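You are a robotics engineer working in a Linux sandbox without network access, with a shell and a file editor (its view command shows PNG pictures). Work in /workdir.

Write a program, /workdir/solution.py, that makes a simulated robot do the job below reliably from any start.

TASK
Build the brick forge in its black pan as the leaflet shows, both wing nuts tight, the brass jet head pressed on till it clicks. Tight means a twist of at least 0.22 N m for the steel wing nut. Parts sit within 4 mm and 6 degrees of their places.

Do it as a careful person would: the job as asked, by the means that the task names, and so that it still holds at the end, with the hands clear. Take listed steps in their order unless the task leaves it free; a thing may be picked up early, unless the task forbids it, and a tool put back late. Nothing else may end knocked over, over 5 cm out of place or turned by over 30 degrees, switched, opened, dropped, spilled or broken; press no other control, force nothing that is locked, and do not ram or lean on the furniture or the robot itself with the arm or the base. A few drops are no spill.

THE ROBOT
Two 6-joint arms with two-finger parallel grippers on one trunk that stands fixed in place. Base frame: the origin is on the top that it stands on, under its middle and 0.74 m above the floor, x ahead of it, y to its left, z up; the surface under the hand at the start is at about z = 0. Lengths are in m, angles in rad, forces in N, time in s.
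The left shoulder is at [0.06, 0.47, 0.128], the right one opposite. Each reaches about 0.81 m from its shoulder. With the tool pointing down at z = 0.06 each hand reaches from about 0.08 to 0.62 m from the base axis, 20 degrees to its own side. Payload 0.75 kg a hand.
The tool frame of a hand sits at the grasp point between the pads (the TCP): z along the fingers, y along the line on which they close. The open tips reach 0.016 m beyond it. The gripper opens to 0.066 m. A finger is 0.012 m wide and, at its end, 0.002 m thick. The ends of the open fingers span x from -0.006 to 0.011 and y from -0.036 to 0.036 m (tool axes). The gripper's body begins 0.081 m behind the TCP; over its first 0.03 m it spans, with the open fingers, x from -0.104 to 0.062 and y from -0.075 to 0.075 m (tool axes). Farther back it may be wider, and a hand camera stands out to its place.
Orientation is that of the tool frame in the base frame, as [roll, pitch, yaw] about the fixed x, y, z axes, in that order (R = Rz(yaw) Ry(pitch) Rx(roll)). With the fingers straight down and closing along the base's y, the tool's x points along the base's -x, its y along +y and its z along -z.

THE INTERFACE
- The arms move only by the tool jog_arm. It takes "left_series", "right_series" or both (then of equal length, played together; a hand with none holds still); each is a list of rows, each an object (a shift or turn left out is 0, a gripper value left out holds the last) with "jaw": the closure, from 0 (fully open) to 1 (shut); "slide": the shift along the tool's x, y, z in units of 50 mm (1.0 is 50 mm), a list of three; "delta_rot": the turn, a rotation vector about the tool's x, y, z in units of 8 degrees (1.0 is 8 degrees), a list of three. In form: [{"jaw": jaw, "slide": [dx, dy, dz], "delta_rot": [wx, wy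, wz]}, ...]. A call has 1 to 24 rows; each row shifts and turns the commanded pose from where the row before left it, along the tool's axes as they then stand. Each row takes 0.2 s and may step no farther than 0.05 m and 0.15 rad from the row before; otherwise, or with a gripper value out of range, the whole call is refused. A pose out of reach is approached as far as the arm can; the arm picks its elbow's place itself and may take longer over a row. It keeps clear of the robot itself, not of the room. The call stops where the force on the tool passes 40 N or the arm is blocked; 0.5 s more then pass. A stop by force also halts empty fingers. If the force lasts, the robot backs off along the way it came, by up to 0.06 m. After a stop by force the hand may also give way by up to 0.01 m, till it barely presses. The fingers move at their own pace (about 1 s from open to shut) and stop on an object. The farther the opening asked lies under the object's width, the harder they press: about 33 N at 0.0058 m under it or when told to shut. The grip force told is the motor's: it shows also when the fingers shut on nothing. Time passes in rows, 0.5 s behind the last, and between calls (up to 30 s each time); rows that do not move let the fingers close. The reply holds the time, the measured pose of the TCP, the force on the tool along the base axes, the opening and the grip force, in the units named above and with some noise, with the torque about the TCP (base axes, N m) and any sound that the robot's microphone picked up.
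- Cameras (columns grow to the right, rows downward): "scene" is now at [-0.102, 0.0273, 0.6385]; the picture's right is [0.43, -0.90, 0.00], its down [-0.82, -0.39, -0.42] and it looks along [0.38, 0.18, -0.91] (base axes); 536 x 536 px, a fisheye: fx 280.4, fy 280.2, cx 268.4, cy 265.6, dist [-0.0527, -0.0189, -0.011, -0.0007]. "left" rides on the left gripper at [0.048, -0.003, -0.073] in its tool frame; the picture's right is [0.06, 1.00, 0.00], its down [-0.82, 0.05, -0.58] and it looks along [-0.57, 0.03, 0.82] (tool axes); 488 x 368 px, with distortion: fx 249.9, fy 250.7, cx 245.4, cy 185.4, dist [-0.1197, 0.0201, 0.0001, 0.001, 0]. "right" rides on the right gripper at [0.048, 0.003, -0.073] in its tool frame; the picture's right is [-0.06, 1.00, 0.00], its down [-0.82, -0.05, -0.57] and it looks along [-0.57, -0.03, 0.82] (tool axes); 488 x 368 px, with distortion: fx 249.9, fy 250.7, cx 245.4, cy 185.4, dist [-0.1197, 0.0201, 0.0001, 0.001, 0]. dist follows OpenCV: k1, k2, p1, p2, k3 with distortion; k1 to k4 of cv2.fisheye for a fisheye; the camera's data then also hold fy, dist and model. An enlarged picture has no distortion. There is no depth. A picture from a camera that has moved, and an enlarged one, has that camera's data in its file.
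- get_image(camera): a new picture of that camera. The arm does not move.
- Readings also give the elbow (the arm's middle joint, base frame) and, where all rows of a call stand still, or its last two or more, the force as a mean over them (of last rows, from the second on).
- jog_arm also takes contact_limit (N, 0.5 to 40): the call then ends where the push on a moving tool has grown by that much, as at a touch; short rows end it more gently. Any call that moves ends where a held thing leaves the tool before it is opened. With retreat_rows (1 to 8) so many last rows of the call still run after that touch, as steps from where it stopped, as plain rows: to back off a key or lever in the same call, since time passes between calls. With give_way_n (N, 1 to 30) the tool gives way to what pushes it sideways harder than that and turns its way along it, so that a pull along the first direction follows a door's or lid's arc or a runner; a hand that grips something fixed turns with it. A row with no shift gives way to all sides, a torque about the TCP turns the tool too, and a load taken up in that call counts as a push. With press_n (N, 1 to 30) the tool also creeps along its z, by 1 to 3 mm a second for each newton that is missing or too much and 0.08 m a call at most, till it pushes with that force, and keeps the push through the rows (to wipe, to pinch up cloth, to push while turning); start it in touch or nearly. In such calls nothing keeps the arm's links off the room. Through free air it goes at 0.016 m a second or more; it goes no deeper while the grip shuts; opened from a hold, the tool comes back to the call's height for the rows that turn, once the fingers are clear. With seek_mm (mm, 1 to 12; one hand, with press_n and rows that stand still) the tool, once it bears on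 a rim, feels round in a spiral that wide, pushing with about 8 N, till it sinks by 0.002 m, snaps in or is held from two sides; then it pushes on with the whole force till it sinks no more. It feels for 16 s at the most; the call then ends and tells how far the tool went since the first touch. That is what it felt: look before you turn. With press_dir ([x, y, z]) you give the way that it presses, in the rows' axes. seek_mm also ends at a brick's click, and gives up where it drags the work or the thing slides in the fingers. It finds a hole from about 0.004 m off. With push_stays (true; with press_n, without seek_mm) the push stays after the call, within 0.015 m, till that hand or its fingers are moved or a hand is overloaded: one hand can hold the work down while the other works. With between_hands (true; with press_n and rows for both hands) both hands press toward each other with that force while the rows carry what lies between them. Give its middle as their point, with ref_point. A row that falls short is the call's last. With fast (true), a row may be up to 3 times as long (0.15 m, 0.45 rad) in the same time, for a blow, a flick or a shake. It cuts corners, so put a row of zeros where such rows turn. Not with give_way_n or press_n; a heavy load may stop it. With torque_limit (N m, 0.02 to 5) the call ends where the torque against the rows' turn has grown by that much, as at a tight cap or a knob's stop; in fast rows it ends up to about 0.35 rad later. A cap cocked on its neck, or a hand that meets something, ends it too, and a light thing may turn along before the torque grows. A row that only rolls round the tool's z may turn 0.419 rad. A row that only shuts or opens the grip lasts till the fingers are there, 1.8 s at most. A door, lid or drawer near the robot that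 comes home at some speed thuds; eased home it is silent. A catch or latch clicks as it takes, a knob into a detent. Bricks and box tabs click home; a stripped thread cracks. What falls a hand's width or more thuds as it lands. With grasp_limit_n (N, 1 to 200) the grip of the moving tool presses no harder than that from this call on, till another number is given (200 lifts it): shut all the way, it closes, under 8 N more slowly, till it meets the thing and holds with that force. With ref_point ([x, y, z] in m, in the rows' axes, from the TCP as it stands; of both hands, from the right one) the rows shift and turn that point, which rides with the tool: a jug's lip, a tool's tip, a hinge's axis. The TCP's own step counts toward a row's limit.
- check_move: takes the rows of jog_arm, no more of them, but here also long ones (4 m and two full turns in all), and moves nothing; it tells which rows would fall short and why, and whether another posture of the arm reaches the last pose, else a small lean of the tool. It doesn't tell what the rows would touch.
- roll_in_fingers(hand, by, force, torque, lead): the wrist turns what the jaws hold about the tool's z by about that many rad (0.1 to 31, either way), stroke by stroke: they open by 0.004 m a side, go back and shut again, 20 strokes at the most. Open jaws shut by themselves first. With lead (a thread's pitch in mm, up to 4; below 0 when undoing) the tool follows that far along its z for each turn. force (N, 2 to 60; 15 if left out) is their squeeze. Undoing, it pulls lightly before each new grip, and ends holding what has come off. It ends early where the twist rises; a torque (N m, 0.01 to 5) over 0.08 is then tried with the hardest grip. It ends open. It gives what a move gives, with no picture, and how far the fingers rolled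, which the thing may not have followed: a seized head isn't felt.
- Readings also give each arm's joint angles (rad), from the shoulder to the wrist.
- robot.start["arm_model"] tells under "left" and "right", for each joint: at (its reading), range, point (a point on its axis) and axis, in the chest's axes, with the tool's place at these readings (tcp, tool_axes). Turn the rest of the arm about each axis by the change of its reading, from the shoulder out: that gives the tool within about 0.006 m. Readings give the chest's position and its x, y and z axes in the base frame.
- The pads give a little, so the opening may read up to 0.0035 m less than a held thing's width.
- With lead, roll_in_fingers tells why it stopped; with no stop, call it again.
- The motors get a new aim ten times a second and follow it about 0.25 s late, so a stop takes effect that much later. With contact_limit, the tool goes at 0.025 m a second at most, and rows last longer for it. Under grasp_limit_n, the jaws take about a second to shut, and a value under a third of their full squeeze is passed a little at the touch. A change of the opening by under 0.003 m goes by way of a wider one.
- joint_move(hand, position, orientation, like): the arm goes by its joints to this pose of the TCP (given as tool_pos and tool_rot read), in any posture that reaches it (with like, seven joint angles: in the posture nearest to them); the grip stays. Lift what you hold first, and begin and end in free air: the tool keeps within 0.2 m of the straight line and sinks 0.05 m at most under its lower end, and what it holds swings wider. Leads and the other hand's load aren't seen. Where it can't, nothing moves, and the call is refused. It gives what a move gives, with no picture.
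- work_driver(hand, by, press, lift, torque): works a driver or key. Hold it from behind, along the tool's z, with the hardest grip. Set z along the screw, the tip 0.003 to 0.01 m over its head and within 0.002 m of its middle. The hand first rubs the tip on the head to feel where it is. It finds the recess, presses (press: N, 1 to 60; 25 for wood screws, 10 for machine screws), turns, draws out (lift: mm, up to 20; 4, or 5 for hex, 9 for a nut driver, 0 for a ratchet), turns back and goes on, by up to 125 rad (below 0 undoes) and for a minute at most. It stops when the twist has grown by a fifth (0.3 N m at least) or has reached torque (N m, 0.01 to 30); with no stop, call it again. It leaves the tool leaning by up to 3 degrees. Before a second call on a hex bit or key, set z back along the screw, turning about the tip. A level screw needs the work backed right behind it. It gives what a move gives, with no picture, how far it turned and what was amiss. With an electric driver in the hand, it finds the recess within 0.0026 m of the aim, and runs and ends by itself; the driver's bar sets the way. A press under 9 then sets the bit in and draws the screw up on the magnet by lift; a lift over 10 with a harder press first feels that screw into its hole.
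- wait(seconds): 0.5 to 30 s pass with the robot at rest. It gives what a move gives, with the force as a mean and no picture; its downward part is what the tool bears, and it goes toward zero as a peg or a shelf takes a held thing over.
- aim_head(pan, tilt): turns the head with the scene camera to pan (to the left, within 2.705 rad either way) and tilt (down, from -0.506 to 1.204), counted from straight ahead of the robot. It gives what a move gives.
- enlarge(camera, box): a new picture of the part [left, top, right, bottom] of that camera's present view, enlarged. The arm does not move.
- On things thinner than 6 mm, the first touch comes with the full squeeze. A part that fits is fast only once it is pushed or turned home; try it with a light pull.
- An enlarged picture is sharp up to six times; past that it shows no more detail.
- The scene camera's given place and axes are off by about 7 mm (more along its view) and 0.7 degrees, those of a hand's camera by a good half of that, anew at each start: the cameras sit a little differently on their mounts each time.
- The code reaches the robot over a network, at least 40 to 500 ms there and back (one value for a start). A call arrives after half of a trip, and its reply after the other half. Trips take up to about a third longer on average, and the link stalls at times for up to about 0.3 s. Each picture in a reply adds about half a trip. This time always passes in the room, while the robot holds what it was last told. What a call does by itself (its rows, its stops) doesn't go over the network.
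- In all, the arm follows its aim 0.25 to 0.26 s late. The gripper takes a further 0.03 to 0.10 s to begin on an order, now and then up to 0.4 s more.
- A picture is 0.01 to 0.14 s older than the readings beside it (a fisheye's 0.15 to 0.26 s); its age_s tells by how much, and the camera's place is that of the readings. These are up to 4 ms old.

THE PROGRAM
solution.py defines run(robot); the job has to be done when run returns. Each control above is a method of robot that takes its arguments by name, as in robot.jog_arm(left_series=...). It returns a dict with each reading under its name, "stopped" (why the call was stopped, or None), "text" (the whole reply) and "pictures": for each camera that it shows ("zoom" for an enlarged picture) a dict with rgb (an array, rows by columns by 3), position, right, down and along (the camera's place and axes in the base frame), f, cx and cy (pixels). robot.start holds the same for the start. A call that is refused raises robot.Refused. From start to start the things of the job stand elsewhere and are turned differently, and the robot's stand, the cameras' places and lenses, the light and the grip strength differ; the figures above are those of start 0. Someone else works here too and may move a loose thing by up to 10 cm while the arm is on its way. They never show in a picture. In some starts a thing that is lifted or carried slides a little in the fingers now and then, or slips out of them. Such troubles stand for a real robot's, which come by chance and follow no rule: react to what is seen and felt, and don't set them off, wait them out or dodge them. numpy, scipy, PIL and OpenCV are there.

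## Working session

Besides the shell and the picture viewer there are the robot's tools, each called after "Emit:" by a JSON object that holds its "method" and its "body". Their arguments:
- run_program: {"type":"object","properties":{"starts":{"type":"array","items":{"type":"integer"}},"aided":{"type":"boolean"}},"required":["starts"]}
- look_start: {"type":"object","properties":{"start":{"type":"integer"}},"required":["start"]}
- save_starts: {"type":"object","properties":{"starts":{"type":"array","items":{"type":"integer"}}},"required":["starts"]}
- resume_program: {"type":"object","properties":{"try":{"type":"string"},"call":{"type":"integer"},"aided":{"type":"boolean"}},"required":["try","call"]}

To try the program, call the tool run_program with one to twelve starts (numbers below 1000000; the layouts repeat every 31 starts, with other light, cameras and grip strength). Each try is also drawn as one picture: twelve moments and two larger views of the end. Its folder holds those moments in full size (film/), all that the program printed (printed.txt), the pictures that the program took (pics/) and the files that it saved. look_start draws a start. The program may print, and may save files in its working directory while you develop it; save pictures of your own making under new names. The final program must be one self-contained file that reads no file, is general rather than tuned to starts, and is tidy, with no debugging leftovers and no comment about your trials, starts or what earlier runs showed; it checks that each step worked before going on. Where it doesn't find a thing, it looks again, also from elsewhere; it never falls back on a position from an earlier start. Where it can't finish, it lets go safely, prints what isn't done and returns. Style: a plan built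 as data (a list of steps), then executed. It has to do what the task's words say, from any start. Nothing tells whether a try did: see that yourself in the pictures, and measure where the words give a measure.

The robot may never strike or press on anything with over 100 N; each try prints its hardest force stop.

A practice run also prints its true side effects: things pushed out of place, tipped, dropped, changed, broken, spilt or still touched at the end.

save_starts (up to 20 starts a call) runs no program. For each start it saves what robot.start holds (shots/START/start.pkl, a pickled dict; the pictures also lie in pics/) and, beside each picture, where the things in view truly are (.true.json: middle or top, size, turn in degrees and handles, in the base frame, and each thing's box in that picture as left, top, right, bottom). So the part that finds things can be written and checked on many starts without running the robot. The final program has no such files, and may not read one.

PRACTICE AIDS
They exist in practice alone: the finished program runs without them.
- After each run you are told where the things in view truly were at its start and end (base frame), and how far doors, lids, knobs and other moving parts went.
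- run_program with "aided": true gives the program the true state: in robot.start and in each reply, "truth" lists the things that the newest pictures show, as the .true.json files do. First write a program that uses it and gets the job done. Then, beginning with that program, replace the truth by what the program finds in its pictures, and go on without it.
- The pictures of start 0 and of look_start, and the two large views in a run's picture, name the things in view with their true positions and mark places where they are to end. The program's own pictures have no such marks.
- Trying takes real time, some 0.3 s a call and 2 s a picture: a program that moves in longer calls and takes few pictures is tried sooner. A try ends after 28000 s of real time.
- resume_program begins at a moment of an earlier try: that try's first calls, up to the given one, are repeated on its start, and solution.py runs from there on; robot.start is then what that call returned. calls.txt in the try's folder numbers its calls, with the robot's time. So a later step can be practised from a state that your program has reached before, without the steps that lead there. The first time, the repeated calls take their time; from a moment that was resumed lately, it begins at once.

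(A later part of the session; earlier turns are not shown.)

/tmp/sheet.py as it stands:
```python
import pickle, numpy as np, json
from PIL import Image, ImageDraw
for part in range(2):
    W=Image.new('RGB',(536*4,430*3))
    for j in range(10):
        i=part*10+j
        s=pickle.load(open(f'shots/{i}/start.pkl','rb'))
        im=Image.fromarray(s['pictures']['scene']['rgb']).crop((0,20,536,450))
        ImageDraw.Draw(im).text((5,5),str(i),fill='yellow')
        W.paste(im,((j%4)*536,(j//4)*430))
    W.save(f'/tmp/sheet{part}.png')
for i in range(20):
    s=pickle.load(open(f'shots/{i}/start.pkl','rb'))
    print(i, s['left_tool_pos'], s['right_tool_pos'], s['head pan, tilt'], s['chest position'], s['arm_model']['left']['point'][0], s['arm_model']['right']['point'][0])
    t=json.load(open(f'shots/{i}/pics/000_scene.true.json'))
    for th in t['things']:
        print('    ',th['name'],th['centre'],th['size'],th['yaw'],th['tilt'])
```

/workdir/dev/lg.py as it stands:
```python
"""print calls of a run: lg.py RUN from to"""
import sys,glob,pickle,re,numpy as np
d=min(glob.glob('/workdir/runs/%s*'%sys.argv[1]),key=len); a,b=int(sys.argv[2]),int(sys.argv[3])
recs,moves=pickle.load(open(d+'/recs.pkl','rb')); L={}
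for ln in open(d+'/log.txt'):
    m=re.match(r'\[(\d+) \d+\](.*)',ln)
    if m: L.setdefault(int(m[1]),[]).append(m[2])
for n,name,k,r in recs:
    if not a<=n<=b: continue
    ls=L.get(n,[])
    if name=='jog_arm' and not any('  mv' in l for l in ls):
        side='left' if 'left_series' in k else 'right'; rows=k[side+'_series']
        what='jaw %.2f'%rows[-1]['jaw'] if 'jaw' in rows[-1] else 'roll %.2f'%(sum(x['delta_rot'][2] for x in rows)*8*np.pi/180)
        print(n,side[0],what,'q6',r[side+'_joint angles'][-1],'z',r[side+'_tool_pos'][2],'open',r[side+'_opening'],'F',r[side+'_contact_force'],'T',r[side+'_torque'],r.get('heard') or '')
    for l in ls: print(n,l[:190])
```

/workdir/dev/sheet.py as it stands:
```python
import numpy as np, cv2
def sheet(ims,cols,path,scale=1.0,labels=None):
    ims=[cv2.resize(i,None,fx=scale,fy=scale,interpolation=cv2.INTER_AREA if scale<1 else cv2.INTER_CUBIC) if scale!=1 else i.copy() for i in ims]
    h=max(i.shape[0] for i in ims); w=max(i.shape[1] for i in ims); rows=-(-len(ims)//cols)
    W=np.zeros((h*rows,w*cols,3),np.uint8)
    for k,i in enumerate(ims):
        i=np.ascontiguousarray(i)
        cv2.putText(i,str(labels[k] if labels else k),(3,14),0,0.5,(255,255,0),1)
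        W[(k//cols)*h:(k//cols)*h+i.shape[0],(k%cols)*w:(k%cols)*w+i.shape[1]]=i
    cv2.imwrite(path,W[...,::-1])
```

```bash
cd /workdir; sed -n 275,512p src/p7*.py
```

```text
        centre = self.world.at('pan')[:3, 3]
        bearing = np.arctan2(*(centre - SHOULDERS[side])[1::-1])
        for swing, lean in ((-70, 0), (0, 15), (70, 0)):
            yaw = bearing + swing * DEG
            view = self.look_from(side, centre - rot(bearing * Z) @ X * 0.09 - rot(yaw * Z) @ X * 0.07 + 0.2 * Z, yaw, lean * DEG)
            if view:
                self.world.measure_mount(view)
                self.study(view, self.placed)

    def survey(self, **options):
        """Looks over the whole table, with the hands out of the way, for whatever is missing or has moved."""
        for side in self.arms:
            self.park(side)
        for name in self.vacated(self.loose()):
            self.world.forget(name)
        if self.missing():
            views = self.table_views()
            self.find([name for name in self.missing() if name == 'pan'], views)
            self.find(self.missing(), views, **options)

    def search(self):
        """Looks for what is still missing with the hands' cameras; at last, a doubtful sighting has to do."""
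        for lookouts in LOOKOUTS:
            for side, shoulder in SHOULDERS.items():
                for distance, bearing, yaw, lean in lookouts:
                    inward = -np.sign(shoulder[1]) * DEG
                    p = shoulder * (1, 1, 0) + rot(inward * bearing * Z) @ X * distance + 0.21 * Z
                    view = self.look_from(side, p, inward * yaw, lean * DEG) if self.missing() else None
                    if view:
                        self.study(view, self.placed)
                        self.find(self.missing(), [view])
        if self.missing():
            self.survey(least=1.05)


# ---------------------------------------------------------------- picking and setting down

# The pads take a part that lies in the pose rest across the y there, with the TCP at this height and at one of these
# shifts along x.  A fallen part is then turned about that y into its rest with the number righted.
# Where the hand comes aslant, by the angle roll about that x, the part tips to suit the pads.
Grip = namedtuple('Grip', 'width height shifts rest righted roll', defaults=((0,), np.eye(4), None, 0))
# Mass, whether the part is round where it is gripped, the number of turns that leave it the same, and its grips.
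Kind = namedtuple('Kind', 'mass round symmetry grips')
KINDS = dict(
    tile=Kind(0.39, False, 2, [Grip(0.052, 0.0285)]),
    back=Kind(0.3, False, 2, [Grip(0.032, 0.075)]),
    wall=Kind(0.35, False, 2, [Grip(0.032, 0.075, (0, -0.008, -0.016))]),
    door=Kind(0.25, False, 2, [Grip(0.032, 0.06, (0, -0.02)), Grip(0.032, 0.045, (0,), RESTS['door'][1], 0),
                               Grip(0.055, 0.023, (0,), RESTS['door'][2], 1)]),
    roof=Kind(0.6, True, 2, [Grip(0.0284, 0.049)]),
    nut=Kind(0.03, False, 2, [Grip(2 * HUB_R, 0.0195), Grip(0.047, 0.028, (0,), turn(Z, np.pi / 2))]
             + [Grip(0.047, 0, (0,), shift(-0.011) @ rest, righted) for rest, righted in zip(RESTS['nut'][1:], (0, 0, 1))]
             + [Grip(0.0045, 0.029, (0,), shift(wing), None, roll * DEG) for wing in (-0.0185, 0.0185) for roll in (0, -16, 16)]),
    tube=Kind(0.1, True, 12, [Grip(0.021, 0.097), Grip(0.021, 0.119), Grip(0.021, 0.0145, (0,), shift(-0.03) @ RESTS['tube'][1], 0)]),
    jet=Kind(0.1, True, 12, [Grip(0.03, 0.024), Grip(0.03, 0.04), Grip(0.03, 0.015, (0,), RESTS['jet'][1], 0)]))
LEANS = np.array([0, 10, 20, 27, 34, 41, 48, -15, -27, -34]) * DEG
TIPPING = np.array([34, 41, 48, 55, -34, -41, -48, -55]) * DEG
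ROLLS = np.arange(-35, 36, 5) * DEG     # of a hand that takes a brick aslant, about the brick's length
PAD = 0.01          # how far beyond the TCP the pads take a low part
WEDGED = 22         # N of pull that no loose part withstands
AIMS = (0, 0), (0, 0.002), (0, -0.002), (0.002, 0), (-0.002, 0)     # tried in turn where a part meets a rim

# A part of this kind goes to the pose place in the frame of the part base.  It comes by way of lead @ place,
# and would first meet a rim at the height touch over its place.  The hand may lean by the angles leans.
Step = namedtuple('Step', 'title action kind base place lead touch leans grip', defaults=(None,) * 5 + (LEANS, 0))
# One way to do a step: the part, the hand, its opening and its pose in the part's frame.  The place is one of
# the poses that look the same as the step's own, spot.
Task = namedtuple('Task', 'cost name side opening tool base place lead touch spot grip')
# A part is slid over the table: the hand takes it at the pose tool and follows the path, both in the frame of the part as it lay.
Drag = namedtuple('Drag', 'cost name side opening tool path')


def cheapest(tasks):
    return min((task for task in tasks if task and np.isfinite(task.cost)), key=lambda task: task.cost, default=None)


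class Job(Mover):
    """Picks parts up and sets them down."""

    def __init__(self, robot):
        super().__init__(robot)
        self.done, self.tried = [], []      # the tasks of the steps done, and those begun for the present one
        self.turned = {}                    # how far each nut has been turned on its rod
        self.widths = {}                    # of each part between the pads, as it was last picked up

    def grasps(self, step):
        """Tool poses in the part's frame and their costs, which are infinite where the hand would end in the table."""
        spec, grip = KINDS[step.kind], KINDS[step.kind].grips[step.grip]
        yaws, tools, costs = np.arange(0, 360, 30 if spec.round and grip.righted is None else 180) * DEG, [], []
        ends = inv(self.world.at('pan')) @ self.world.at(step.base) @ step.place @ turn(Z, np.array([0, np.pi]))
        for yaw, lean, dx in itertools.product(yaws, step.leans, grip.shifts):
            height = max(grip.height, 0.001 - apply(tool_pose(0 * Z, 0, lean), FINGER_SKINS[1])[:, 2].min())
            aslant = shift(z=height - PAD) @ turn(X, grip.roll) @ shift(z=PAD)
            tools.append(inv(grip.rest) @ aslant @ turn(Z, yaw) @ tool_pose(dx * np.sign(lean) * X, 0, lean))
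            cost = abs(lean) + (lean < 0) * 0.5 + (lean > 0.8) * 0.2 - 15 * dx + 0.3 * bool(step.grip) + 2 * abs(grip.roll)
            costs.append(cost if over_table(ends @ tools[-1], grip.width).any() else np.inf)
        return np.array(tools), np.array(costs)

    def rate(self, side, Ts, opening, obstacles):
        """Cost of standing at each tool pose: it grows near obstacles and limits, and is infinite at them."""
        q, cost = backward(side, Ts), np.full(len(Ts), np.inf)
        k = np.flatnonzero(within_reach(side, Ts) & over_table(Ts, opening, 0.005))
        if len(k):
            gap = np.minimum(clearance(Ts[k], finger_points(opening), obstacles, 0.01),
                             clearance(Ts[k], PALM_SKIN, obstacles, 0.016) - 0.006)
            cost[k] = (np.where(gap < 0.001, np.inf, np.maximum(0.01 - gap, 0) * 150)
                       + np.maximum(0.75 - q[k, 2], 0) * 3 + np.maximum(np.abs(q[k, 5]) - 2.5, 0))
        return cost

    def drawn_out(self, name, source):
        """Where a part at source has to be slid to before it can be lifted: out from under the pan's plate."""
        plate, points = (self.world.at('pan'), SHAPES['pan'][:1]), SKINS[PARTS[name]]
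        low = points[apply(source, points)[:, 2] < FLOOR_Z - 0.001]
        over = Terrain([plate], 0.006)
        if apply(source, points)[:, 2].min() > 0.012 or Terrain([plate], 0.003).headroom(source, low) > -0.003:
            return source
        others = [(T, [solid for solid in solids if solid is not plate[1][0]]) for T, solids in self.obstacles([name])]
        best = np.inf, source
        for angle in np.arange(0, 360, 15) * DEG:
            Ts = pose(p=np.outer(np.arange(1, 26) * 0.004, rot(angle * Z) @ X)) @ source
            clear = np.flatnonzero(over.headroom(Ts, low) > -0.003)
            if len(clear):
                gap = clearance(Ts[:clear[0] + 1], points, others, 0.01)
                best = min(best, (0.004 * clear[0] - 4 * gap.min() - 4 * gap[-1], Ts[clear[0]]), key=lambda row: row[0])
        return best[1]

    def taking(self, step, name, source, obstacles):
        """For each hand, the cost of each grasp of the part at the pose source, and the opening to come with."""
        (tools, costs), free, found = self.grasps(step), self.drawn_out(name, source), {}
        openings = np.minimum(KINDS[step.kind].grips[step.grip].width + np.array([0.02, 0.008]), OPEN)
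        for side in self.arms:
            stops = [source @ tools, eased(side, source @ tools @ shift(z=-HOVER))] + [free @ tools] * (free is not source)
            rates = np.max([[self.rate(side, Ts, opening, obstacles) for opening in openings] for Ts in stops], 0) + [[0], [0.5]]
            rates += strain(side, backward(side, free @ tools), KINDS[step.kind].mass)
            again = sum(np.abs(tools - old.tool).max((1, 2)) < 0.2 for old in self.tried if (old.name, old.side) == (name, side))
            found[side] = costs + rates.min(0) + 0.25 * again, openings[rates.argmin(0)]
        return found

    def table_steps(self, name, source, righting=False):
        """For each grip that suits a part at the pose source, a Step that sets it down at the origin, as it lay or righted."""
        kind, number = PARTS[name], attitude(PARTS[name], source)
        return [Step('', None, kind, 'pan', RESTS[kind][grip.righted if righting else number], shift(z=0.02), 0.0,
                     TIPPING if righting else LEANS, k)
                for k, grip in enumerate(KINDS[kind].grips) if attitude(kind, grip.rest) == number]

    def access(self, name, source, obstacles, righting=False):
        """Cost of the easiest grasp of the part at the pose source."""
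        return min((costs.min() for step in self.table_steps(name, source, righting)
                    for costs, _ in self.taking(step, name, source, obstacles).values()), default=np.inf)

    def barred(self, side, T):
        """Whether the robot would not let the hand come to the tool pose T, so near to its own body."""
        if clearance(T[None], np.vstack([finger_points(OPEN), PALM_SKIN]), [(np.eye(4), TRUNK)], 0.06)[0] > 0.05:
            return False
        self.park(OTHER[side])
        Ts = np.array([eased(side, T @ shift(z=-HOVER)), T, *(pose(p=0.006 * AROUND[[0, 1, 3, 4]]) @ T)])
        return self.arms[side].barred(backward(side, PARKED[side]), self.world.joints(side, Ts))

    def choose(self, step, name, source):
        """The best Task that takes the part from the pose source to the step's place, or None."""
        spec, base, tools, tasks = KINDS[step.kind], self.world.at(step.base), self.grasps(step)[0], []
        obstacles, free, grip = self.obstacles([name]), self.drawn_out(name, source), spec.grips[step.grip]
        for side, (costs, openings) in self.taking(step, name, source, obstacles).items():
            k = np.flatnonzero(np.isfinite(costs))
            for i in range(spec.symmetry if len(k) else 0):
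                place = step.place @ turn(Z, 2 * np.pi * i / spec.symmetry)
                there, before = base @ place @ tools[k], eased(side, base @ step.lead @ place @ tools[k])
                total = costs[k] + strain(side, backward(side, there), spec.mass) + np.max(
                    [self.rate(side, Ts, grip.width + 0.008, obstacles) for Ts in (there, before, eased(side, there @ shift(z=-0.04)))], 0)
                tasks += [Task(cost, name, side, openings[j], tools[j], step.base, place, step.lead, step.touch, step.place, grip)
                          for cost, j in zip(total, k) if np.isfinite(cost)]
        terrain = Terrain(obstacles, 0.8 * MARGINS[-1]) if tasks else None
        for task in sorted(tasks, key=lambda task: task.cost)[:12]:
            hand = np.vstack([finger_points(task.opening), PALM_SKIN])
            trips = ((free @ task.tool, eased(task.side, base @ task.lead @ task.place @ task.tool),
                      np.vstack([finger_points(grip.width), PALM_SKIN, apply(inv(task.tool), SKINS[step.kind])])),
                     (PARKED[task.side], eased(task.side, source @ task.tool @ shift(z=-HOVER)), hand))
            if all(any(routes(task.side, *trip, terrain, MARGINS[-1])) for trip in trips) \
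                    and not any(self.barred(task.side, T @ task.tool) for T in (source, base @ task.place)):
                return task
        return None

    def spots(self, name, rest, near, count):
        """Poses for a part in the attitude rest on roomy spots of the table, those near the given point first."""
        kind, pan = PARTS[name], self.world.at('pan')
        grid = np.mgrid[0.11:0.56:0.03, -0.36:0.37:0.03, 0:np.pi * (2 if attitude(kind, rest) else 1):np.pi / 4].reshape(3, -1).T
        Ts = pose(rot(grid[:, 2:] * Z), grid * (1, 1, 0)) @ rest
        room = clearance(Ts, SKINS[kind][::3], self.obstacles([name]) + [(pan @ shift(z=-0.02), SHAPES['pan'][:1])], 0.05)
        cost, found = np.where(room > 0.015, np.linalg.norm(grid[:, :2] - near[:2], axis=1) - 4 * room, np.inf), []
        while len(found) < count and np.isfinite(cost.min()):
            k = cost.argmin()
            found.append(Ts[k])
            cost += np.where(np.arange(len(grid)) == k, np.inf, 0.05 * (np.abs(grid - grid[k]).max(1) < 0.07))
        return found

    def detour(self, name, onward, righting=False):
        """The best Task that sets the part down elsewhere on the table; its cost includes onward(its new pose)."""
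        source, obstacles, best = self.world.at(name), self.obstacles([name]), []
        for step in self.table_steps(name, source, righting):
            tasks, middles = [], [self.spots(name, step.place, np.array([0.2, 0.2 * p[1]]), 16) for p in SHOULDERS.values()]
            if np.isfinite(min(costs.min() for costs, _ in self.taking(step, name, source, obstacles).values())):
                for T in itertools.chain(*zip(*middles)):
                    cost = onward(T)
                    task = self.choose(step._replace(place=inv(self.world.at('pan')) @ T), name, source) if np.isfinite(cost) else None
                    tasks += [task._replace(cost=task.cost + cost)] if task else []
                    if len(tasks) == 6:
                        break
            best += tasks
        return cheapest(best)

    def aside(self, name, ghosts=()):
        """The Task that takes a part to where it is easy to pick up again and leaves the ghosts room, or None."""
        obstacles = self.obstacles([name]) + list(ghosts)
        return self.detour(name, lambda T: self.access(name, T, obstacles))

    def holds(self, name, side, tools, obstacles):
        """Cost of bringing the wide open hand to a part at each of these poses in its frame."""
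        Ts = self.world.at(name) @ tools
        return np.maximum(self.rate(side, Ts, OPEN, obstacles), self.rate(side, eased(side, Ts @ shift(z=-HOVER)), OPEN, obstacles))

    def haul(self, name):
        """The best Drag that brings a far part within easy reach.  Taken aslant, the part tips to suit the pads."""
        kind, source, obstacles, drags = PARTS[name], self.world.at(name), self.obstacles([name]), []
        moves = np.array([planar(*(distance * rot(angle * Z)[:2, 0]), yaw) for distance in (0.03, 0.05, 0.07, 0.1)
                          for angle in np.arange(0, 360, 22.5) * DEG for yaw in np.arange(-40, 41, 20) * DEG])
        moves = [move for move in moves if clearance(line(source, source @ move), SKINS[kind][::3], obstacles, 0.01).min() > 0.008]
        for side, yaw, lean in itertools.product(self.arms if moves else (), (0, np.pi), np.array([0, 20, -20]) * DEG):
            def hold(roll):
                return shift(z=KINDS[kind].grips[0].height - 0.003) @ turn(X, roll) @ tool_pose(0 * Z, yaw, lean)

            costs = self.holds(name, side, hold(ROLLS), self.obstacles()) + 2 * np.abs(ROLLS) + abs(lean)
            roll = ROLLS[costs.argmin()]
            ends = np.array(moves) @ hold(roll.clip(-10 * DEG, 10 * DEG))
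            costs = costs.min() + self.rate(side, source @ ends, OPEN, obstacles)
            drags += [(cost + np.abs(untwist(move)) @ (3, 3, 0, 0, 0, 0.2), move, Drag(0, name, side, OPEN, hold(roll), end))
                      for cost, move, end in zip(costs, moves, ends) if np.isfinite(cost)]
        return cheapest(drag._replace(cost=1 + cost + self.access(name, source @ move, obstacles), path=line(drag.tool, drag.path, 0.004))
                        for cost, move, drag in sorted(drags, key=lambda row: row[0])[:60])
```

```bash
cd /workdir; grep -nE "PICK|PRINT|OFFSET" runs/046_start222/log.txt | head -20; python dev/lg.py 046_start222 85 150
```

```text
23:[32 74] PICK tile left cost 1.6 lean -41 open 0.066 at [0.159, 0.285, -0.0] 57
144:[122 186] PRINT lay the hearth tile: the tile does not sit in the hand as it did
155:[145 216] OFFSET tile [-3.0, -0.6, 1.4] [-0.4, 3.1, 0.1] {}
157:[145 216] PICK back wall left cost 0.9 lean -41 open 0.052 at [0.553, 0.114, 0.0] 172
202:[185 275] OFFSET back wall [-0.5, -1.3, -1.0] [-0.8, -0.1, 0.3] {}
207:[190 285] PICK first wall left cost 0.9 lean -0 open 0.052 at [0.353, 0.246, -0.0] -4
238:[220 326] PICK first wall right cost 0.6 lean -20 open 0.052 at [0.2, 0.09, 0.0] 46
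292:[267 390] OFFSET first wall [2.6, 1.1, -0.8] [-0.2, 0.1, 0.2] {}
294:[267 390] PICK second wall left cost 0.6 lean -20 open 0.052 at [0.309, 0.409, 0.0] 94
340:[309 449] OFFSET second wall [0.1, -1.6, -0.6] [0.2, 0.4, -0.2] {}
342:[309 449] PICK roof right cost 0.3 lean -20 open 0.048 at [0.382, -0.331, 0.0] -5
402:[359 517] OFFSET roof [0.7, 0.4, 1.0] [0.0, -0.6, 0.1] {}
406:[362 523] PICK second nut left cost 0.6 lean -0 open 0.039 at [0.181, -0.061, 0.0] 77
442:[398 583] OFFSET second nut [0.0, 0.0, 0.7] [-0.5, 0.2, 62.5] {}
467:[453 686] OFFSET second nut [0.1, -0.1, -6.6] [0.0, -0.3, -102.5] {'second nut': np.float64(33.21245328286688)}
472:[458 698] PICK first nut right cost 0.1 lean -0 open 0.039 at [0.103, -0.008, 0.0] 47
503:[487 749] OFFSET first nut [-0.1, -0.7, -2.0] [0.6, -0.2, 62.6] {'second nut': np.float64(33.21245328286688)}
517:[531 839] OFFSET first nut [0.1, -0.0, -6.9] [0.2, 0.0, -107.9] {'second nut': np.float64(33.21245328286688), 'first nut': np.float64(33.311672977840246)}
537:[581 919] OFFSET first nut [-0.4, 0.1, 0.1] [-0.4, -1.2, 84.1] {'second nut': np.float64(33.21245328286688), 'first nut': np.float64(39.6669081357024)}
565:[654 1030] OFFSET second nut [-0.1, -0.0, 0.2] [0.0, -0.1, -79.3] {'second nut': np.float64(37.69088388733002), 'first nut': np.float64(39.6669081357024)}
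85    mv left 2 err [0.5, 0.7, 2.3, 0.1, -0.2, -0.4] F [3.1, -9.4, -6.9] 
86    mv left 1 err [0.4, 0.2, 0.6, 0.1, -0.1, -0.2] F [2.5, -6.9, -6.7] 
88  look left | pan 0.91/96 [-0.1, 0.8, -1.2, 0.2, 0.1, 0.1] 
88  look scene | pan 0.84/138  
88  look left | tile 0.93/71   TRUE d[-2, 3, 0] tilt 1/0
88  look scene  TRUE d[-2, 3, 0] tilt 1/0
89    mv left 3 err [-0.7, -1.3, -0.5, 0.3, 0.2, 0.1] F [3.5, -10.3, -5.6] 
90    mv left 1 err [-0.6, -1.1, -0.7, -0.2, 0.0, -0.1] F [2.6, -7.0, -6.3] 
91    mv left 1 err [0.5, -0.4, -1.2, 0.1, 0.0, -0.1] F [-2.5, 7.3, -3.2] 
92    mv left 1 err [0.5, -0.3, 0.3, -0.0, 0.0, -0.1] F [-2.4, 6.9, -3.5] 
93    mv left 1 err [-0.3, 0.7, -0.1, -0.2, -0.1, 0.3] F [-3.1, 8.7, -2.8] 
94    mv left 1 err [-0.3, 0.4, 0.7, 0.1, -0.1, -0.0] F [0.4, -1.0, -2.6] 
95    mv left 1 err [-0.6, 0.2, 1.1, 0.3, -0.1, -0.2] F [-2.0, 7.7, -3.8] 
96    mv left 1 err [0.5, 0.8, 0.3, 0.1, -0.0, 0.0] F [-2.2, 9.2, -3.7] 
97    mv left 5 err [0.2, 2.4, -7.1, 0.3, 0.4, 0.4] F [-1.5, -2.3, 3.0] contact
98    mv left 4 err [0.1, 2.8, -9.8, 0.0, 1.0, 0.8] F [-1.7, -1.9, 3.9] contact
100  look left | pan 0.49/32  
100  look scene | pan 0.85/169  
100  look left | tile 0.80/72 [1.4, 0.1, 0.5, 0.2, -4.2, -0.2]  TRUE d[-1, 2, 1] tilt 3/3
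100  look scene  TRUE d[-1, 2, 1] tilt 3/3
101    mv left 1 err [1.5, 1.1, 0.6, -0.2, -0.2, 0.3] F [-0.6, 0.9, -3.1] 
102    mv left 1 err [-0.2, 0.2, -0.2, -0.1, 0.1, -0.1] F [-2.2, 7.2, -2.9] 
103    mv left 4 err [-2.4, 1.5, -8.0, 0.4, 0.7, 0.2] F [2.0, -4.5, 1.6] contact
104    mv left 4 err [-2.8, 1.5, -9.2, 0.5, 1.0, 0.3] F [-1.1, 4.0, 4.4] contact
106  look left | pan 0.11/9  
106  look scene | pan 0.86/182  
106  look left | tile 0.61/93 [-0.1, 0.2, 0.3, 0.3, -3.2, 0.2]  TRUE d[0, 2, 1] tilt 2/2
106  look scene  TRUE d[0, 2, 1] tilt 2/2
106  look scene  TRUE d[-1, 2, 1] tilt 2/1
106  look left | tile 0.61/93 [-0.1, 0.2, 0.3, 0.3, -3.2, 0.2]  TRUE d[0, 2, 1] tilt 2/2
107    mv left 2 err [-0.8, 1.4, 2.4, 0.2, -0.2, -0.1] F [0.1, -1.4, -7.9] 
108    mv left 1 err [-1.0, -0.1, -1.1, 0.0, 0.1, 0.1] F [2.3, -8.8, -6.7] 
109    mv left 1 err [-1.0, -0.2, -1.3, -0.0, 0.1, 0.0] F [2.9, -8.1, -6.3] 
110    mv left 1 err [-0.4, -0.5, -0.4, -0.1, 0.1, -0.0] F [2.2, -6.5, -6.6] 
112  look left 
112  look scene | pan 0.85/174  
112  look left | tile 0.57/99   TRUE d[-1, 3, 1] tilt 0/0
112  look scene  TRUE d[-1, 3, 1] tilt 0/0
112  look scene  TRUE d[-1, 3, 1] tilt 0/0
112  look left | tile 0.57/99   TRUE d[-1, 3, 1] tilt 0/0
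113    mv left 3 err [-0.9, -0.9, 1.4, -0.3, 0.2, -0.1] F [-2.7, 7.3, -2.7] 
114    mv left 1 err [-0.8, 0.1, 0.8, 0.1, -0.0, 0.0] F [-0.8, 0.4, -3.1] 
115    mv left 1 err [-0.1, -0.6, 0.5, -0.3, -0.2, -0.1] F [-1.3, 8.0, -2.5] 
116    mv left 1 err [0.2, -0.0, 0.2, 0.1, -0.0, -0.1] F [0.5, 3.3, -3.0] 
117    mv left 5 err [0.3, 0.3, -10.1, 0.3, 0.5, -0.1] F [-2.8, 1.6, 5.2] contact
118    mv left 5 err [0.2, 0.1, -12.9, 0.6, 1.4, -0.0] F [-3.9, 4.5, 8.4] contact
120  look left 
120  look scene | pan 0.86/185  
120  look left | tile 0.23/180   TRUE d[0, 2, 1] tilt 1/2
120  look scene  TRUE d[0, 2, 1] tilt 1/2
120  look scene  TRUE d[0, 2, 1] tilt 1/2
120  look left | tile 0.23/180   TRUE d[0, 2, 1] tilt 1/2
122  look left 
122  look scene | pan 0.86/185  
122  look left | tile 0.30/103   TRUE d[0, 2, 1] tilt 1/2
122  look scene  TRUE d[0, 2, 1] tilt 1/2
122  look scene  TRUE d[0, 2, 1] tilt 1/2
122  look left | tile 0.30/103   TRUE d[0, 2, 1] tilt 1/2
122  PRINT lay the hearth tile: the tile does not sit in the hand as it did
125  look left | tile 0.85/33   TRUE d[-4, 2, -9] tilt 1/10
125  look scene  TRUE d[-4, 2, -9] tilt 1/10
126    mv left 8 err [-0.2, -0.2, -15.0, 0.4, 0.8, 0.0] F [-5.1, 7.3, 9.5] contact
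127 l roll -0.02 q6 1.806 z 0.0587 open 0.0517 F [1.1, -7.1, -3.0] T [0.02, 0.06, 0.16] 
128 l jaw 0.09 q6 1.805 z 0.0585 open 0.0599 F [-0.1, 0.2, 0.0] T [-0.02, 0.02, 0.02] 
130    mv left 7 err [0.4, 0.7, -5.4, 0.5, 0.4, 0.1] F [1.5, -7.6, -2.9] 
131 l jaw 0.00 q6 1.817 z 0.0897 open 0.0655 F [-0.3, -1.2, -0.3] T [-0.03, -0.01, -0.02] 
132    mv left 6 err [-1.0, -0.3, -0.1, 0.0, 0.1, 0.0] F [1.0, -7.1, -2.6] 
134    mv left 3 err [0.3, -0.0, -1.6, -0.1, -0.0, 0.4] F [1.5, -0.5, -3.5] 
135 l roll -0.10 q6 0.086 z 0.2592 open 0.0655 F [0.1, 0.8, -2.2] T [0.01, -0.1, 0.02] 
136    mv left 24 err [-1.5, 0.6, 0.1, 0.0, -0.2, 0.1] F [0.7, -0.1, -3.3] 
137    mv left 1 err [-0.1, -0.1, -0.7, 0.1, -0.2, 0.2] F [2.7, 0.4, 3.6] 
145  look scene | pan 0.84/330  
145  CHECKPOINT 2
145  OFFSET tile [-3.0, -0.6, 1.4] [-0.4, 3.1, 0.1] {}
145  STEP stand the back wall
145  PICK back wall left cost 0.9 lean -41 open 0.052 at [0.553, 0.114, 0.0] 172
146 l jaw 0.21 q6 -0.049 z 0.3189 open 0.0519 F [0.5, 0.1, 0.0] T [-0.09, 0.12, -0.01] 
147    mv left 15 err [3.0, 1.6, 0.0, 0.0, -0.2, 0.3] F [-3.5, 3.1, -1.4] 
148    mv left 3 err [-3.9, 1.4, -2.4, 0.1, 0.2, -0.1] F [0.5, -0.1, 3.4] 
150  look left  TRUE d[-4, 2, -3] tilt 3/3
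150  look scene | pan 0.92/82  | tile 0.58/49   TRUE d[-4, 2, -3] tilt 3/3
150  look left | back wall 0.99/113 [-1.3, 2.6, 0.2, 0.1, 0.1, -0.1]  TRUE d[-5, 0, -1] tilt 0/0
150  look scene | back wall 0.86/76 [1.0, -1.5, -0.0, 0.0, 0.0, -0.1]  TRUE d[-5, 1, -1] tilt 0/0
```

```bash
cd /workdir; python dev/lg.py 046_start222 32 85 | cut -c1-170; cat dev/vs.py; cd dev; python vs.py 046_start222 88 100 106 120 125 145
```

```text
32  PICK tile left cost 1.6 lean -41 open 0.066 at [0.159, 0.285, -0.0] 57
33 l jaw 0.00 q6 1.319 z 0.2002 open 0.0661 F [-0.2, 0.4, -0.9] T [-0.05, -0.06, -0.03] 
34    mv left 19 err [-1.9, 1.4, 0.6, 0.1, 0.2, -0.2] F [2.5, -1.6, 0.6] 
35    mv left 5 err [0.7, -0.6, -0.5, -0.0, 0.0, 0.4] F [0.4, 0.0, 2.3] 
37  look left | pan 0.63/20 [2.4, -0.8, 3.2, -0.2, -0.1, 0.0] 
37  look scene 
37  look left | tile 0.95/118 [-1.8, -3.1, -1.2, -0.0, 0.4, -0.1]  TRUE d[-6, 2, -1] tilt 0/0
37  look scene | tile 0.58/201 [0.5, 2.5, 0.1, 0.0, 0.0, 0.2]  TRUE d[-7, 4, -1] tilt 0/0
37  look scene | tile 0.58/201   TRUE d[-8, 4, -1] tilt 0/0
37  look left | tile 0.96/118 [-1.5, -3.2, -1.1, 0.1, 0.5, -0.2]  TRUE d[-7, 4, -1] tilt 0/0
39    mv left 3 err [-2.5, -1.5, 0.5, -0.1, 0.2, 0.0] F [0.5, 0.0, 2.0] 
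40    mv left 1 err [-1.2, -0.1, 0.7, 0.0, 0.1, -0.2] F [0.8, 0.1, 1.2] 
41  look left | tile 0.94/103   TRUE d[-7, 3, -1] tilt 0/0
42    mv left 4 err [0.5, 1.1, -0.5, 0.0, -0.0, 0.0] F [0.4, 0.1, 2.1] 
43    mv left 1 err [0.5, 1.2, 0.1, 0.1, -0.1, 0.0] F [0.4, -1.1, 0.7] 
44    mv left 1 err [0.7, 1.0, 0.0, -0.0, -0.0, 0.0] F [0.8, -0.7, 0.1] 
45    mv left 1 err [0.4, 0.4, 0.1, -0.1, -0.0, -0.0] F [1.6, -0.8, -0.5] 
46  look left | tile 0.95/79 [0.2, 1.4, 0.8, 0.0, -0.1, 0.0]  TRUE d[-6, 3, -1] tilt 0/0
47 l jaw 1.00 q6 -2.484 z 0.0299 open 0.0517 F [-0.7, -0.8, 0.6] T [-0.02, 0.03, 0.07] 
49    mv left 3 err [0.8, -1.1, 1.5, -0.0, -0.2, 0.2] F [-0.1, -0.6, -8.0] 
51  look left 
51  look scene 
51  look left | tile 0.96/68   TRUE d[-7, 3, -1] tilt 0/0
51  look scene | tile 0.60/210   TRUE d[-6, 4, -1] tilt 0/0
51  look scene | tile 0.62/205 [-4.0, -0.1, 7.3, -1.7, 0.8, -0.0]  TRUE d[-9, 1, 6] tilt 0/2
51  look left | tile 0.97/69 [4.0, -0.2, -6.5, 0.5, -0.9, 0.1]  TRUE d[-7, 3, -1] tilt 0/1
52    mv left 2 err [0.1, -2.1, 0.8, 0.1, -0.1, 0.0] F [0.0, -0.6, -8.1] 
53 l roll -0.09 q6 -1.721 z 0.1156 open 0.0517 F [-1.4, 4.4, -4.6] T [0.05, 0.09, -0.1] 
54 l roll -1.05 q6 0.702 z 0.1776 open 0.0517 F [-3.0, 6.3, -5.4] T [-0.16, -0.03, -0.04] 
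55    mv left 59 err [-0.9, -0.6, 4.1, -0.0, -0.4, 0.1] F [-3.4, 9.2, -4.3] 
56    mv left 2 err [1.6, 1.3, -1.1, -0.1, 0.1, -0.3] F [1.7, -0.7, -1.8] 
58  look left | pan 0.79/164 [1.8, 0.5, -2.9, 0.3, 0.5, -0.3] 
58  look scene | pan 0.83/175  
58  look left | tile 0.99/83 [-2.0, 0.1, -0.2, 0.3, 0.1, -0.1]  TRUE d[-2, 3, 0] tilt 2/1
58  look scene  TRUE d[-2, 3, 0] tilt 2/1
59    mv left 2 err [-0.8, -0.5, 0.5, -0.3, 0.1, 0.1] F [1.1, -0.3, -1.3] 
60    mv left 4 err [0.0, -0.2, 0.6, 0.0, 0.0, 0.0] F [0.2, -0.3, -2.6] 
62  look left | pan 0.85/125  
62  look scene | pan 0.82/179  
62  look left | tile 1.00/82   TRUE d[-1, 3, 0] tilt 1/0
62  look scene  TRUE d[-1, 3, 0] tilt 1/0
63    mv left 2 err [-0.3, -0.4, -0.6, -0.0, -0.2, -0.1] F [-0.4, 0.9, -1.8] 
64    mv left 1 err [-0.1, -0.5, 0.6, -0.2, -0.2, -0.1] F [-0.1, 1.1, -2.3] 
65    mv left 1 err [-0.1, 0.3, 1.1, 0.3, 0.2, -0.0] F [0.7, -1.0, -1.6] 
66    mv left 1 err [-0.3, 0.6, -0.2, -0.2, 0.2, 0.2] F [-1.4, 6.6, -3.6] 
67    mv left 1 err [-0.1, 0.3, -0.2, -0.1, 0.1, 0.2] F [-1.8, 5.7, -4.6] 
68    mv left 5 err [-0.8, 0.9, -8.4, 0.3, 0.6, -0.1] F [-0.8, 0.2, 5.6] contact
69    mv left 4 err [-2.3, 0.7, -8.3, 0.5, 1.1, 0.1] F [0.3, -1.8, 5.1] contact
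71  look left | pan 0.83/91  
71  look scene | pan 0.81/201  
71  look left | tile 0.94/82 [0.9, -0.1, 0.2, -0.0, -3.7, -0.1]  TRUE d[-2, 2, 0] tilt 3/3
71  look scene  TRUE d[-2, 2, 0] tilt 3/3
72    mv left 1 err [-1.4, -0.7, -0.4, 0.2, -0.2, -0.3] F [4.4, -9.5, -6.4] 
73    mv left 1 err [-1.0, -1.4, -1.3, 0.3, 0.2, -0.0] F [3.6, -10.5, -5.9] 
74    mv left 1 err [0.7, -0.1, -1.4, -0.4, 0.2, 0.3] F [-2.3, 8.2, -1.2] 
75    mv left 1 err [0.7, 0.5, -1.4, -0.3, 0.3, 0.4] F [-3.0, 6.3, -0.1] 
76    mv left 1 err [0.0, 1.2, -0.7, 0.0, -0.1, 0.2] F [-3.1, 6.9, -1.4] 
77    mv left 1 err [-0.1, -0.7, 1.6, 0.3, 0.1, -0.4] F [2.0, -5.1, 0.2] 
78    mv left 1 err [1.0, 0.3, 1.4, -0.3, -0.2, -0.1] F [-2.9, 8.2, -3.8] 
79    mv left 1 err [0.6, 1.1, -0.2, -0.1, -0.1, 0.2] F [3.6, -10.5, -5.3] 
80    mv left 1 err [-0.1, 0.8, 0.6, 0.1, -0.2, 0.1] F [3.1, -10.7, -5.0] 
81    mv left 3 err [0.0, 0.7, -5.7, 0.2, 0.8, 0.2] F [-1.3, -4.2, 8.2] contact
82    mv left 3 err [-0.2, 1.0, -8.7, 0.1, 0.8, 0.2] F [-6.1, 12.5, 5.0] contact
84  look left | pan 0.78/94  
84  look scene | pan 0.81/167  
84  look left | tile 0.93/71 [1.4, 0.0, 0.6, 0.2, -4.0, -0.0]  TRUE d[-1, 3, 0] tilt 3/3
84  look scene  TRUE d[-1, 3, 0] tilt 3/3
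85    mv left 2 err [0.5, 0.7, 2.3, 0.1, -0.2, -0.4] F [3.1, -9.4, -6.9] 
import sys,glob,cv2
sys.path.insert(0,'/workdir/dev')
from sheet import sheet
run=sys.argv[1]; sel=sys.argv[2:]
d=min(glob.glob('/workdir/runs/%s*'%run),key=len)
fs=sorted(glob.glob(d+'/v*.jpg'))
if sel and ':' in sel[0]:
    a,b=sel[0].split(':'); fs=[f for f in fs if int(a or 0)<=int(f[-8:-4])<=int(b or 9999)]
elif sel: fs=[d+'/v%04d.jpg'%int(s) for s in sel]
cols=min(len(fs),2 if len(fs)<=4 else 3 if len(fs)<=9 else 4)
sheet([cv2.imread(f)[...,::-1] for f in fs],cols,'/tmp/a.png',min(1,1700/cols/1072),[f[-8:-4] for f in fs])[ WARN:0@0.030] global loadsave.cpp:275 findDecoder imread_('/workdir/runs/046_start222/v0145.jpg'): can't open/read file: check file path/integrity
Traceback (most recent call last):
  File "/workdir/dev/vs.py", line 11, in <module>
    sheet([cv2.imread(f)[...,::-1] for f in fs],cols,'/tmp/a.png',min(1,1700/cols/1072),[f[-8:-4] for f in fs])
           ~~~~~~~~~~~~~^^^^^^^^^^
TypeError: 'NoneType' object is not subscriptable
```

```bash
cd /workdir; sed -n 1,110p src/p1*.py
```

```text
# ---------------------------------------------------------------- shapes

COLOURS = dict(wood=(190, 135, 80), orange=(228, 140, 62), white=(215, 200, 172), black=(62, 54, 50),
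               steel=(160, 158, 160), brass=(190, 135, 25), iron=(74, 60, 52), hole=(30, 24, 20),
               plank=(165, 120, 80), finger=(32, 28, 25), paper=(170, 165, 160), room=(110, 100, 88))


def features(rgb):
    """Brightness and two colour ratios on a log scale, so that steps do not depend on exposure."""
    log = np.log(np.asarray(rgb, np.float32) + 12)
    r, g, b = log[..., 0], log[..., 1], log[..., 2]
    return np.stack([(r + g + b) / 3, 1.5 * (r - b), 2.0 * (r - g)], -1)


class Solid:
    """A convex piece.  Without a colour it only hides things; weight is the trust in its edges."""

    def __init__(self, points, colour=None, weight=1.0, rounding=0.0, radius=None):
        points = np.asarray(points, float)
        hull = ConvexHull(points)
        faces = hull.equations
        self.paint, self.colour = colour, features(COLOURS[colour]) if colour else np.full(3, np.nan)
        self.weight, self.rounding, self.radius = weight if colour else 0.0, rounding, radius
        self.matt = colour != 'brass'       # highlights hide the creases of a shiny piece
        self.planes = faces[np.unique(np.round(faces, 5) + 0.0, axis=0, return_index=True)[1]]
        self.triangles = points[hull.simplices]
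        i, k = np.nonzero(hull.neighbors > np.arange(len(faces))[:, None])
        n1, n2 = faces[i, :3], faces[hull.neighbors[i, k], :3]
        edges = np.stack([self.triangles[i, (k + 1) % 3], self.triangles[i, (k + 2) % 3], n1, n2])
        self.edges = edges[:, (n1 * n2).sum(1) < 0.9999]
        self.middle, self.half = (points.max(0) + points.min(0)) / 2, np.ptp(points, axis=0) / 2
        self.reach = np.linalg.norm(points - self.middle, axis=1).max()

    def hit(self, origin, rays):
        """Indices of the rays that meet the solid, their lengths and the normals met."""
        c = self.middle - origin
        k = np.flatnonzero(c @ c - (rays @ c) ** 2 < self.reach ** 2)
        slope = rays[k] @ self.planes[:, :3].T
        t = -(self.planes[:, :3] @ origin + self.planes[:, 3]) / np.where(slope == 0, 1e-12, slope)
        entries = np.where(slope < 0, t, -np.inf)
        near = entries.max(1)
        ok = (near > 0) & (near < np.where(slope >= 0, t, np.inf).min(1))
        return k[ok], near[ok], self.planes[entries[ok].argmax(1), :3]

    def gap(self, points):
        """Distance of points (one a column) from the solid, never overstated; below zero inside it."""
        d = np.abs(points - self.middle[:, None])
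        d = np.array([np.hypot(d[0], d[1]) - self.radius, d[2] - self.half[2]]) if self.radius else d - self.half[:, None]
        outline = np.linalg.norm(np.maximum(d, 0), axis=0) + np.minimum(d.max(0), 0)
        return outline if self.radius else np.maximum(outline, (self.planes[:, :3] @ points + self.planes[:, 3:]).max(0))

    def skin(self, step):
        points = []
        for a, b, c in self.triangles:
            n = int(np.linalg.norm([a - b, b - c, c - a], axis=1).max() / step * 1.5) + 1
            u, v = np.nonzero(np.add.outer(np.arange(n + 1), np.arange(n + 1)) <= n)
            points.append(a + np.outer(u / n, b - a) + np.outer(v / n, c - a))
        points = np.vstack([self.edges[0], self.edges[1]] + points)
        return points[np.unique(np.round(points / step), axis=0, return_index=True)[1]]


def box(xs, ys, zs, *look, **options):
    return Solid(list(itertools.product(xs, ys, zs)), *look, **options)


def lathe(profile, colour=None, weight=1.0, at=(0, 0), sides=24, phase=0.0):
    angles = phase + np.arange(sides) * 2 * np.pi / sides
    points = [(at[0] + r * np.cos(a), at[1] + r * np.sin(a), z) for r, z in profile for a in angles]
    return Solid(points, colour, weight, radius=max(r for r, _ in profile))


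def cylinder(r, z0, z1, *look, **options):
    return lathe([(r, z0), (r, z1)], *look, **options)


def slices(*levels):
    return [(x, y, z) for z, xs, ys in levels for x in xs for y in ys]


def brick(sx, sy, sz, colour):
    levels = ((0.0015, 0), (0.0003, 0.004), (0.0003, sz))
    corners = [(a * (sx / 2 - inset), b * (sy / 2 - inset), z) for inset, z in levels for a in (-1, 1) for b in (-1, 1)]
    return [Solid(corners, colour, rounding=0.0017)]


FLOOR_Z = 0.028     # top of the pan's plate
ROOF_Z = 0.113      # top of the walls
STRAP_Z = 0.0255    # top of the roof's strap over the roof's underside
COLLAR_Z = 0.061
ROD_Y, ROD_Z = 0.089, 0.1515
PITCH = 0.00125
FLANGE_Z, TUBE_Z = 0.052, 0.115
HUB_R, HUB_Z = 0.0093, 0.0132


def pan_shape():
    """The pan; its origin is on the table between the rods and its x points to the back."""
    def rim(xs, ys, top):
        return box(xs, ys, (FLOOR_Z, top), 'black', 0.3)

    solids = [box((-0.1346, 0.097), (-0.104, 0.104), (FLOOR_Z - 0.003, FLOOR_Z), 'black'),
              rim((0.093, 0.096), (-0.0674, 0.0674), 0.0432), rim((-0.0955, -0.0925), (-0.0674, 0.0674), 0.0355),
              rim((-0.132, -0.129), (-0.0395, 0.0395), 0.038)]
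    for s in (-1, 1):
        solids += [lathe([(0.004, FLOOR_Z), (0.004, ROD_Z - 0.001), (0.003, ROD_Z)], 'steel', at=(0, s * ROD_Y), sides=16),
                   cylinder(0.0068, FLOOR_Z, FLOOR_Z + 0.006, 'steel', 0.4, at=(0, s * ROD_Y), sides=6, phase=np.pi / 2),
                   rim((-0.0955, 0.096), (s * 0.0644, s * 0.0674), 0.0432),
                   rim((-0.0925, 0.0588), (s * 0.0275, s * 0.0305), 0.0315),
                   rim((-0.132, -0.0955), (s * 0.0365, s * 0.0395), 0.038)]
        for x in (-0.1113, 0.0737):
```

```bash
cd /workdir/dev; python vs.py 046_start222 62 71 84 106 120 125; sed -n 110,214p ../src/p1*.py
```

```text
        for x in (-0.1113, 0.0737):
            solids += [box((x - 0.0123, x + 0.0123), (s * 0.08, s * 0.1282), (0, 0.0028), 'black'),
                       cylinder(0.0068, 0.0028, 0.0088, 'steel', 0.4, at=(x, s * 0.1163), sides=6)]
    return solids


def nut_shape():
    wing = [(0.008, 0.0035), (0.0213, 0.0085), (0.0236, 0.0225), (0.0215, 0.025), (0.0145, 0.025), (0.008, HUB_Z)]
    return [cylinder(HUB_R, 0, HUB_Z, 'steel'), cylinder(0.0053, HUB_Z, HUB_Z + 1e-4, 'hole')] + [
        Solid([(s * x, y, z) for x, z in wing for y in (-0.00225, 0.00225)], 'steel') for s in (-1, 1)]


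SHAPES = dict(
    pan=pan_shape(),
    tile=brick(0.15, 0.0514, 0.0247, 'orange'),
    back=brick(0.126, 0.0314, 0.0847, 'white'),
    wall=brick(0.15, 0.0314, 0.0847, 'white'),
    door=brick(0.07, 0.0314, 0.0547, 'orange'),
    roof=[box((-0.0915, 0.0915), (-0.0627, 0.0627), (0, 0.025), 'white', rounding=0.0005),
          box((-0.0163, 0.0163), (-0.1035, 0.1035), (0.0225, STRAP_Z), 'iron'),
          cylinder(0.0142, STRAP_Z, COLLAR_Z, 'iron')],
    nut=nut_shape(),
    tube=[lathe([(0.0095, 0), (0.0104, 0.002), (0.0104, TUBE_Z - 0.0032), (0.009, TUBE_Z)], 'iron'),
          cylinder(0.0145, FLANGE_Z, 0.0585, 'iron')],
    jet=[lathe([(0.0144, 0), (0.015, 0.0006), (0.0148, 0.033), (0.013, 0.0368), (0.0048, 0.0388)], 'brass'),
         lathe([(0.0048, 0.038), (0.0048, 0.0435), (0.0034, 0.0448)], 'brass'), cylinder(0.0034, 0.044, 0.054, 'brass')],
    leaflet=[Solid(slices((0, (-0.095, -0.093), (-0.21, 0.21)), (0.265, (0.056, 0.058), (-0.21, 0.21))), 'paper'),
             box((-0.093, 0.0965), (-0.21, 0.21), (0, 0.002), 'paper')])

SHOULDERS = dict(left=np.array([0.06, 0.47, 0.128]), right=np.array([0.06, -0.47, 0.128]))
OTHER = dict(left='right', right='left')
# The bench, its holder for the tube and the wall behind it, in the frame of the pan, which is bolted to the bench.
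TABLE = [box((-0.46, 0.34), (-0.6, 0.6), (-0.03, 0), 'wood', 0)]
HOLDER = [box((-0.176, -0.129), (-0.441, -0.271), (0, 0.006), 'plank'), box((-0.176, -0.129), (-0.441, -0.392), (0.006, 0.04), 'iron')]
SHED = [box((0.36, 0.4), (-0.7, 0.7), (0, 1))]
TRUNK = [cylinder(0.06, 0, 0.03, sides=8), Solid(slices((0, (-0.03, 0.035), (-0.03, 0.03)), (0.4, (-0.14, -0.08), (-0.03, 0.03))))]
TRUNK += [cylinder(r, 0, top, at=p[:2], sides=8) for p in SHOULDERS.values() for r, top in ((0.115, 0.025), (0.075, 0.16))]
TRUNK += [box((x - 0.21, x), (y - 0.06, y + 0.06), (0, 0.085)) for x, y, _ in SHOULDERS.values()]


def finger_shape(s):
    """One finger in the tool's axes, with its pad at y = 0."""
    tip = (0.016, (-0.003, 0.009), (0, s * 0.001))
    middle = (-0.032, (-0.025, 0.020), (s * 0.004, s * 0.025))
    root = (-0.055, (-0.032, 0.028), (s * 0.008, s * 0.028))
    carriage = (-0.075, (-0.03, 0.026), (s * 0.008, s * 0.04))
    return [Solid(slices(tip, middle), 'finger'), Solid(slices(middle, root)), Solid(slices(root, carriage))]


def tip_shape(s):
    """The exact outline of an open finger's end, and a collar that hides where it is cut off."""
    ys = s * (OPEN / 2 + np.array([(0, 0.001), (0, 0.014), (-0.001, 0.015)]))
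    return [Solid(slices((0.016, (-0.0012, 0.0087), ys[0]), (-0.01, (-0.0056, 0.0135), ys[1])), 'finger'),
            box((-0.0066, 0.0145), ys[2], (-0.011, -0.009))]


OPEN = 0.066
FINGERS = {s: finger_shape(s) for s in (-1, 1)}
TIPS = tip_shape(-1) + tip_shape(1)
PALM = [box((-0.026, 0.018), (-0.076, 0.076), (-0.102, -0.071)), box((-0.042, 0.022), (-0.032, 0.032), (-0.22, -0.1)),
        box((-0.12, -0.035), (-0.03, 0.03), (-0.15, -0.095))]
LENS = [box((0.018, 0.061), (-0.014, 0.014), (-0.09, -0.066))]
LINK = [box((-0.035, 0.035), (-0.045, 0.045), (-0.02, 0.32))]


def skin(solids, step):
    return np.vstack([solid.skin(step) for solid in solids])


FINGER_SKINS = {s: skin(FINGERS[s], 0.007) for s in FINGERS}
PALM_SKIN = skin(PALM + LENS, 0.016)
SKINS = {kind: skin(solids, 0.01) for kind, solids in SHAPES.items() if kind not in ('pan', 'leaflet')}


def finger_points(opening):
    return np.vstack([points + s * opening / 2 * Y for s, points in FINGER_SKINS.items()])


def lying(kind, R):
    """Pose of a part that is turned by R and lies on the table with its middle over the origin."""
    points = apply(R, SKINS[kind])
    return pose(p=-np.r_[(points.max(0) + points.min(0))[:2] / 2, points[:, 2].min()]) @ R


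# The ways in which a part may rest so that it can be gripped; the first is upright.
ON_END, ON_SIDE = turn(Y, np.pi / 2), turn(X, np.pi / 2)
FALLS = dict(door=[ON_END, ON_SIDE], tube=[ON_END], jet=[ON_END],
             nut=[turn(Y, pitch * DEG) @ turn(Z, roll * DEG) for pitch, roll in ((90, 74), (90, 106), (121, 90))])
RESTS = {kind: [np.eye(4)] + [lying(kind, R) for R in FALLS.get(kind, [])] for kind in SHAPES}
# Further ways in which a part may lie after a fall: its tilts about its x and about its y (degrees).
ASKEW = {kind: [lying(kind, turn(axis, angle * DEG)) for axis, angles in zip((X, Y), tilts) for angle in angles]
         for kind, tilts in dict(tile=((30,), (15,)), back=((90, 25, 55), (15,)), wall=((90, 25, 55), (15,)), roof=((15,), (15,)),
                                 door=((25, 60), (25, 60)), tube=((), (70, 110)), jet=(), nut=()).items()}


def attitude(kind, T):
    """The number of the rest that a part at T is nearest to."""
    return int(np.argmax([rest[2, :3] @ T[2, :3] for rest in RESTS[kind]]))


def ground(kind, T):
    """The frame under the middle of a part at T that is level if the part lies in one of its rests."""
    return T @ inv(RESTS[kind][attitude(kind, T)])
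```

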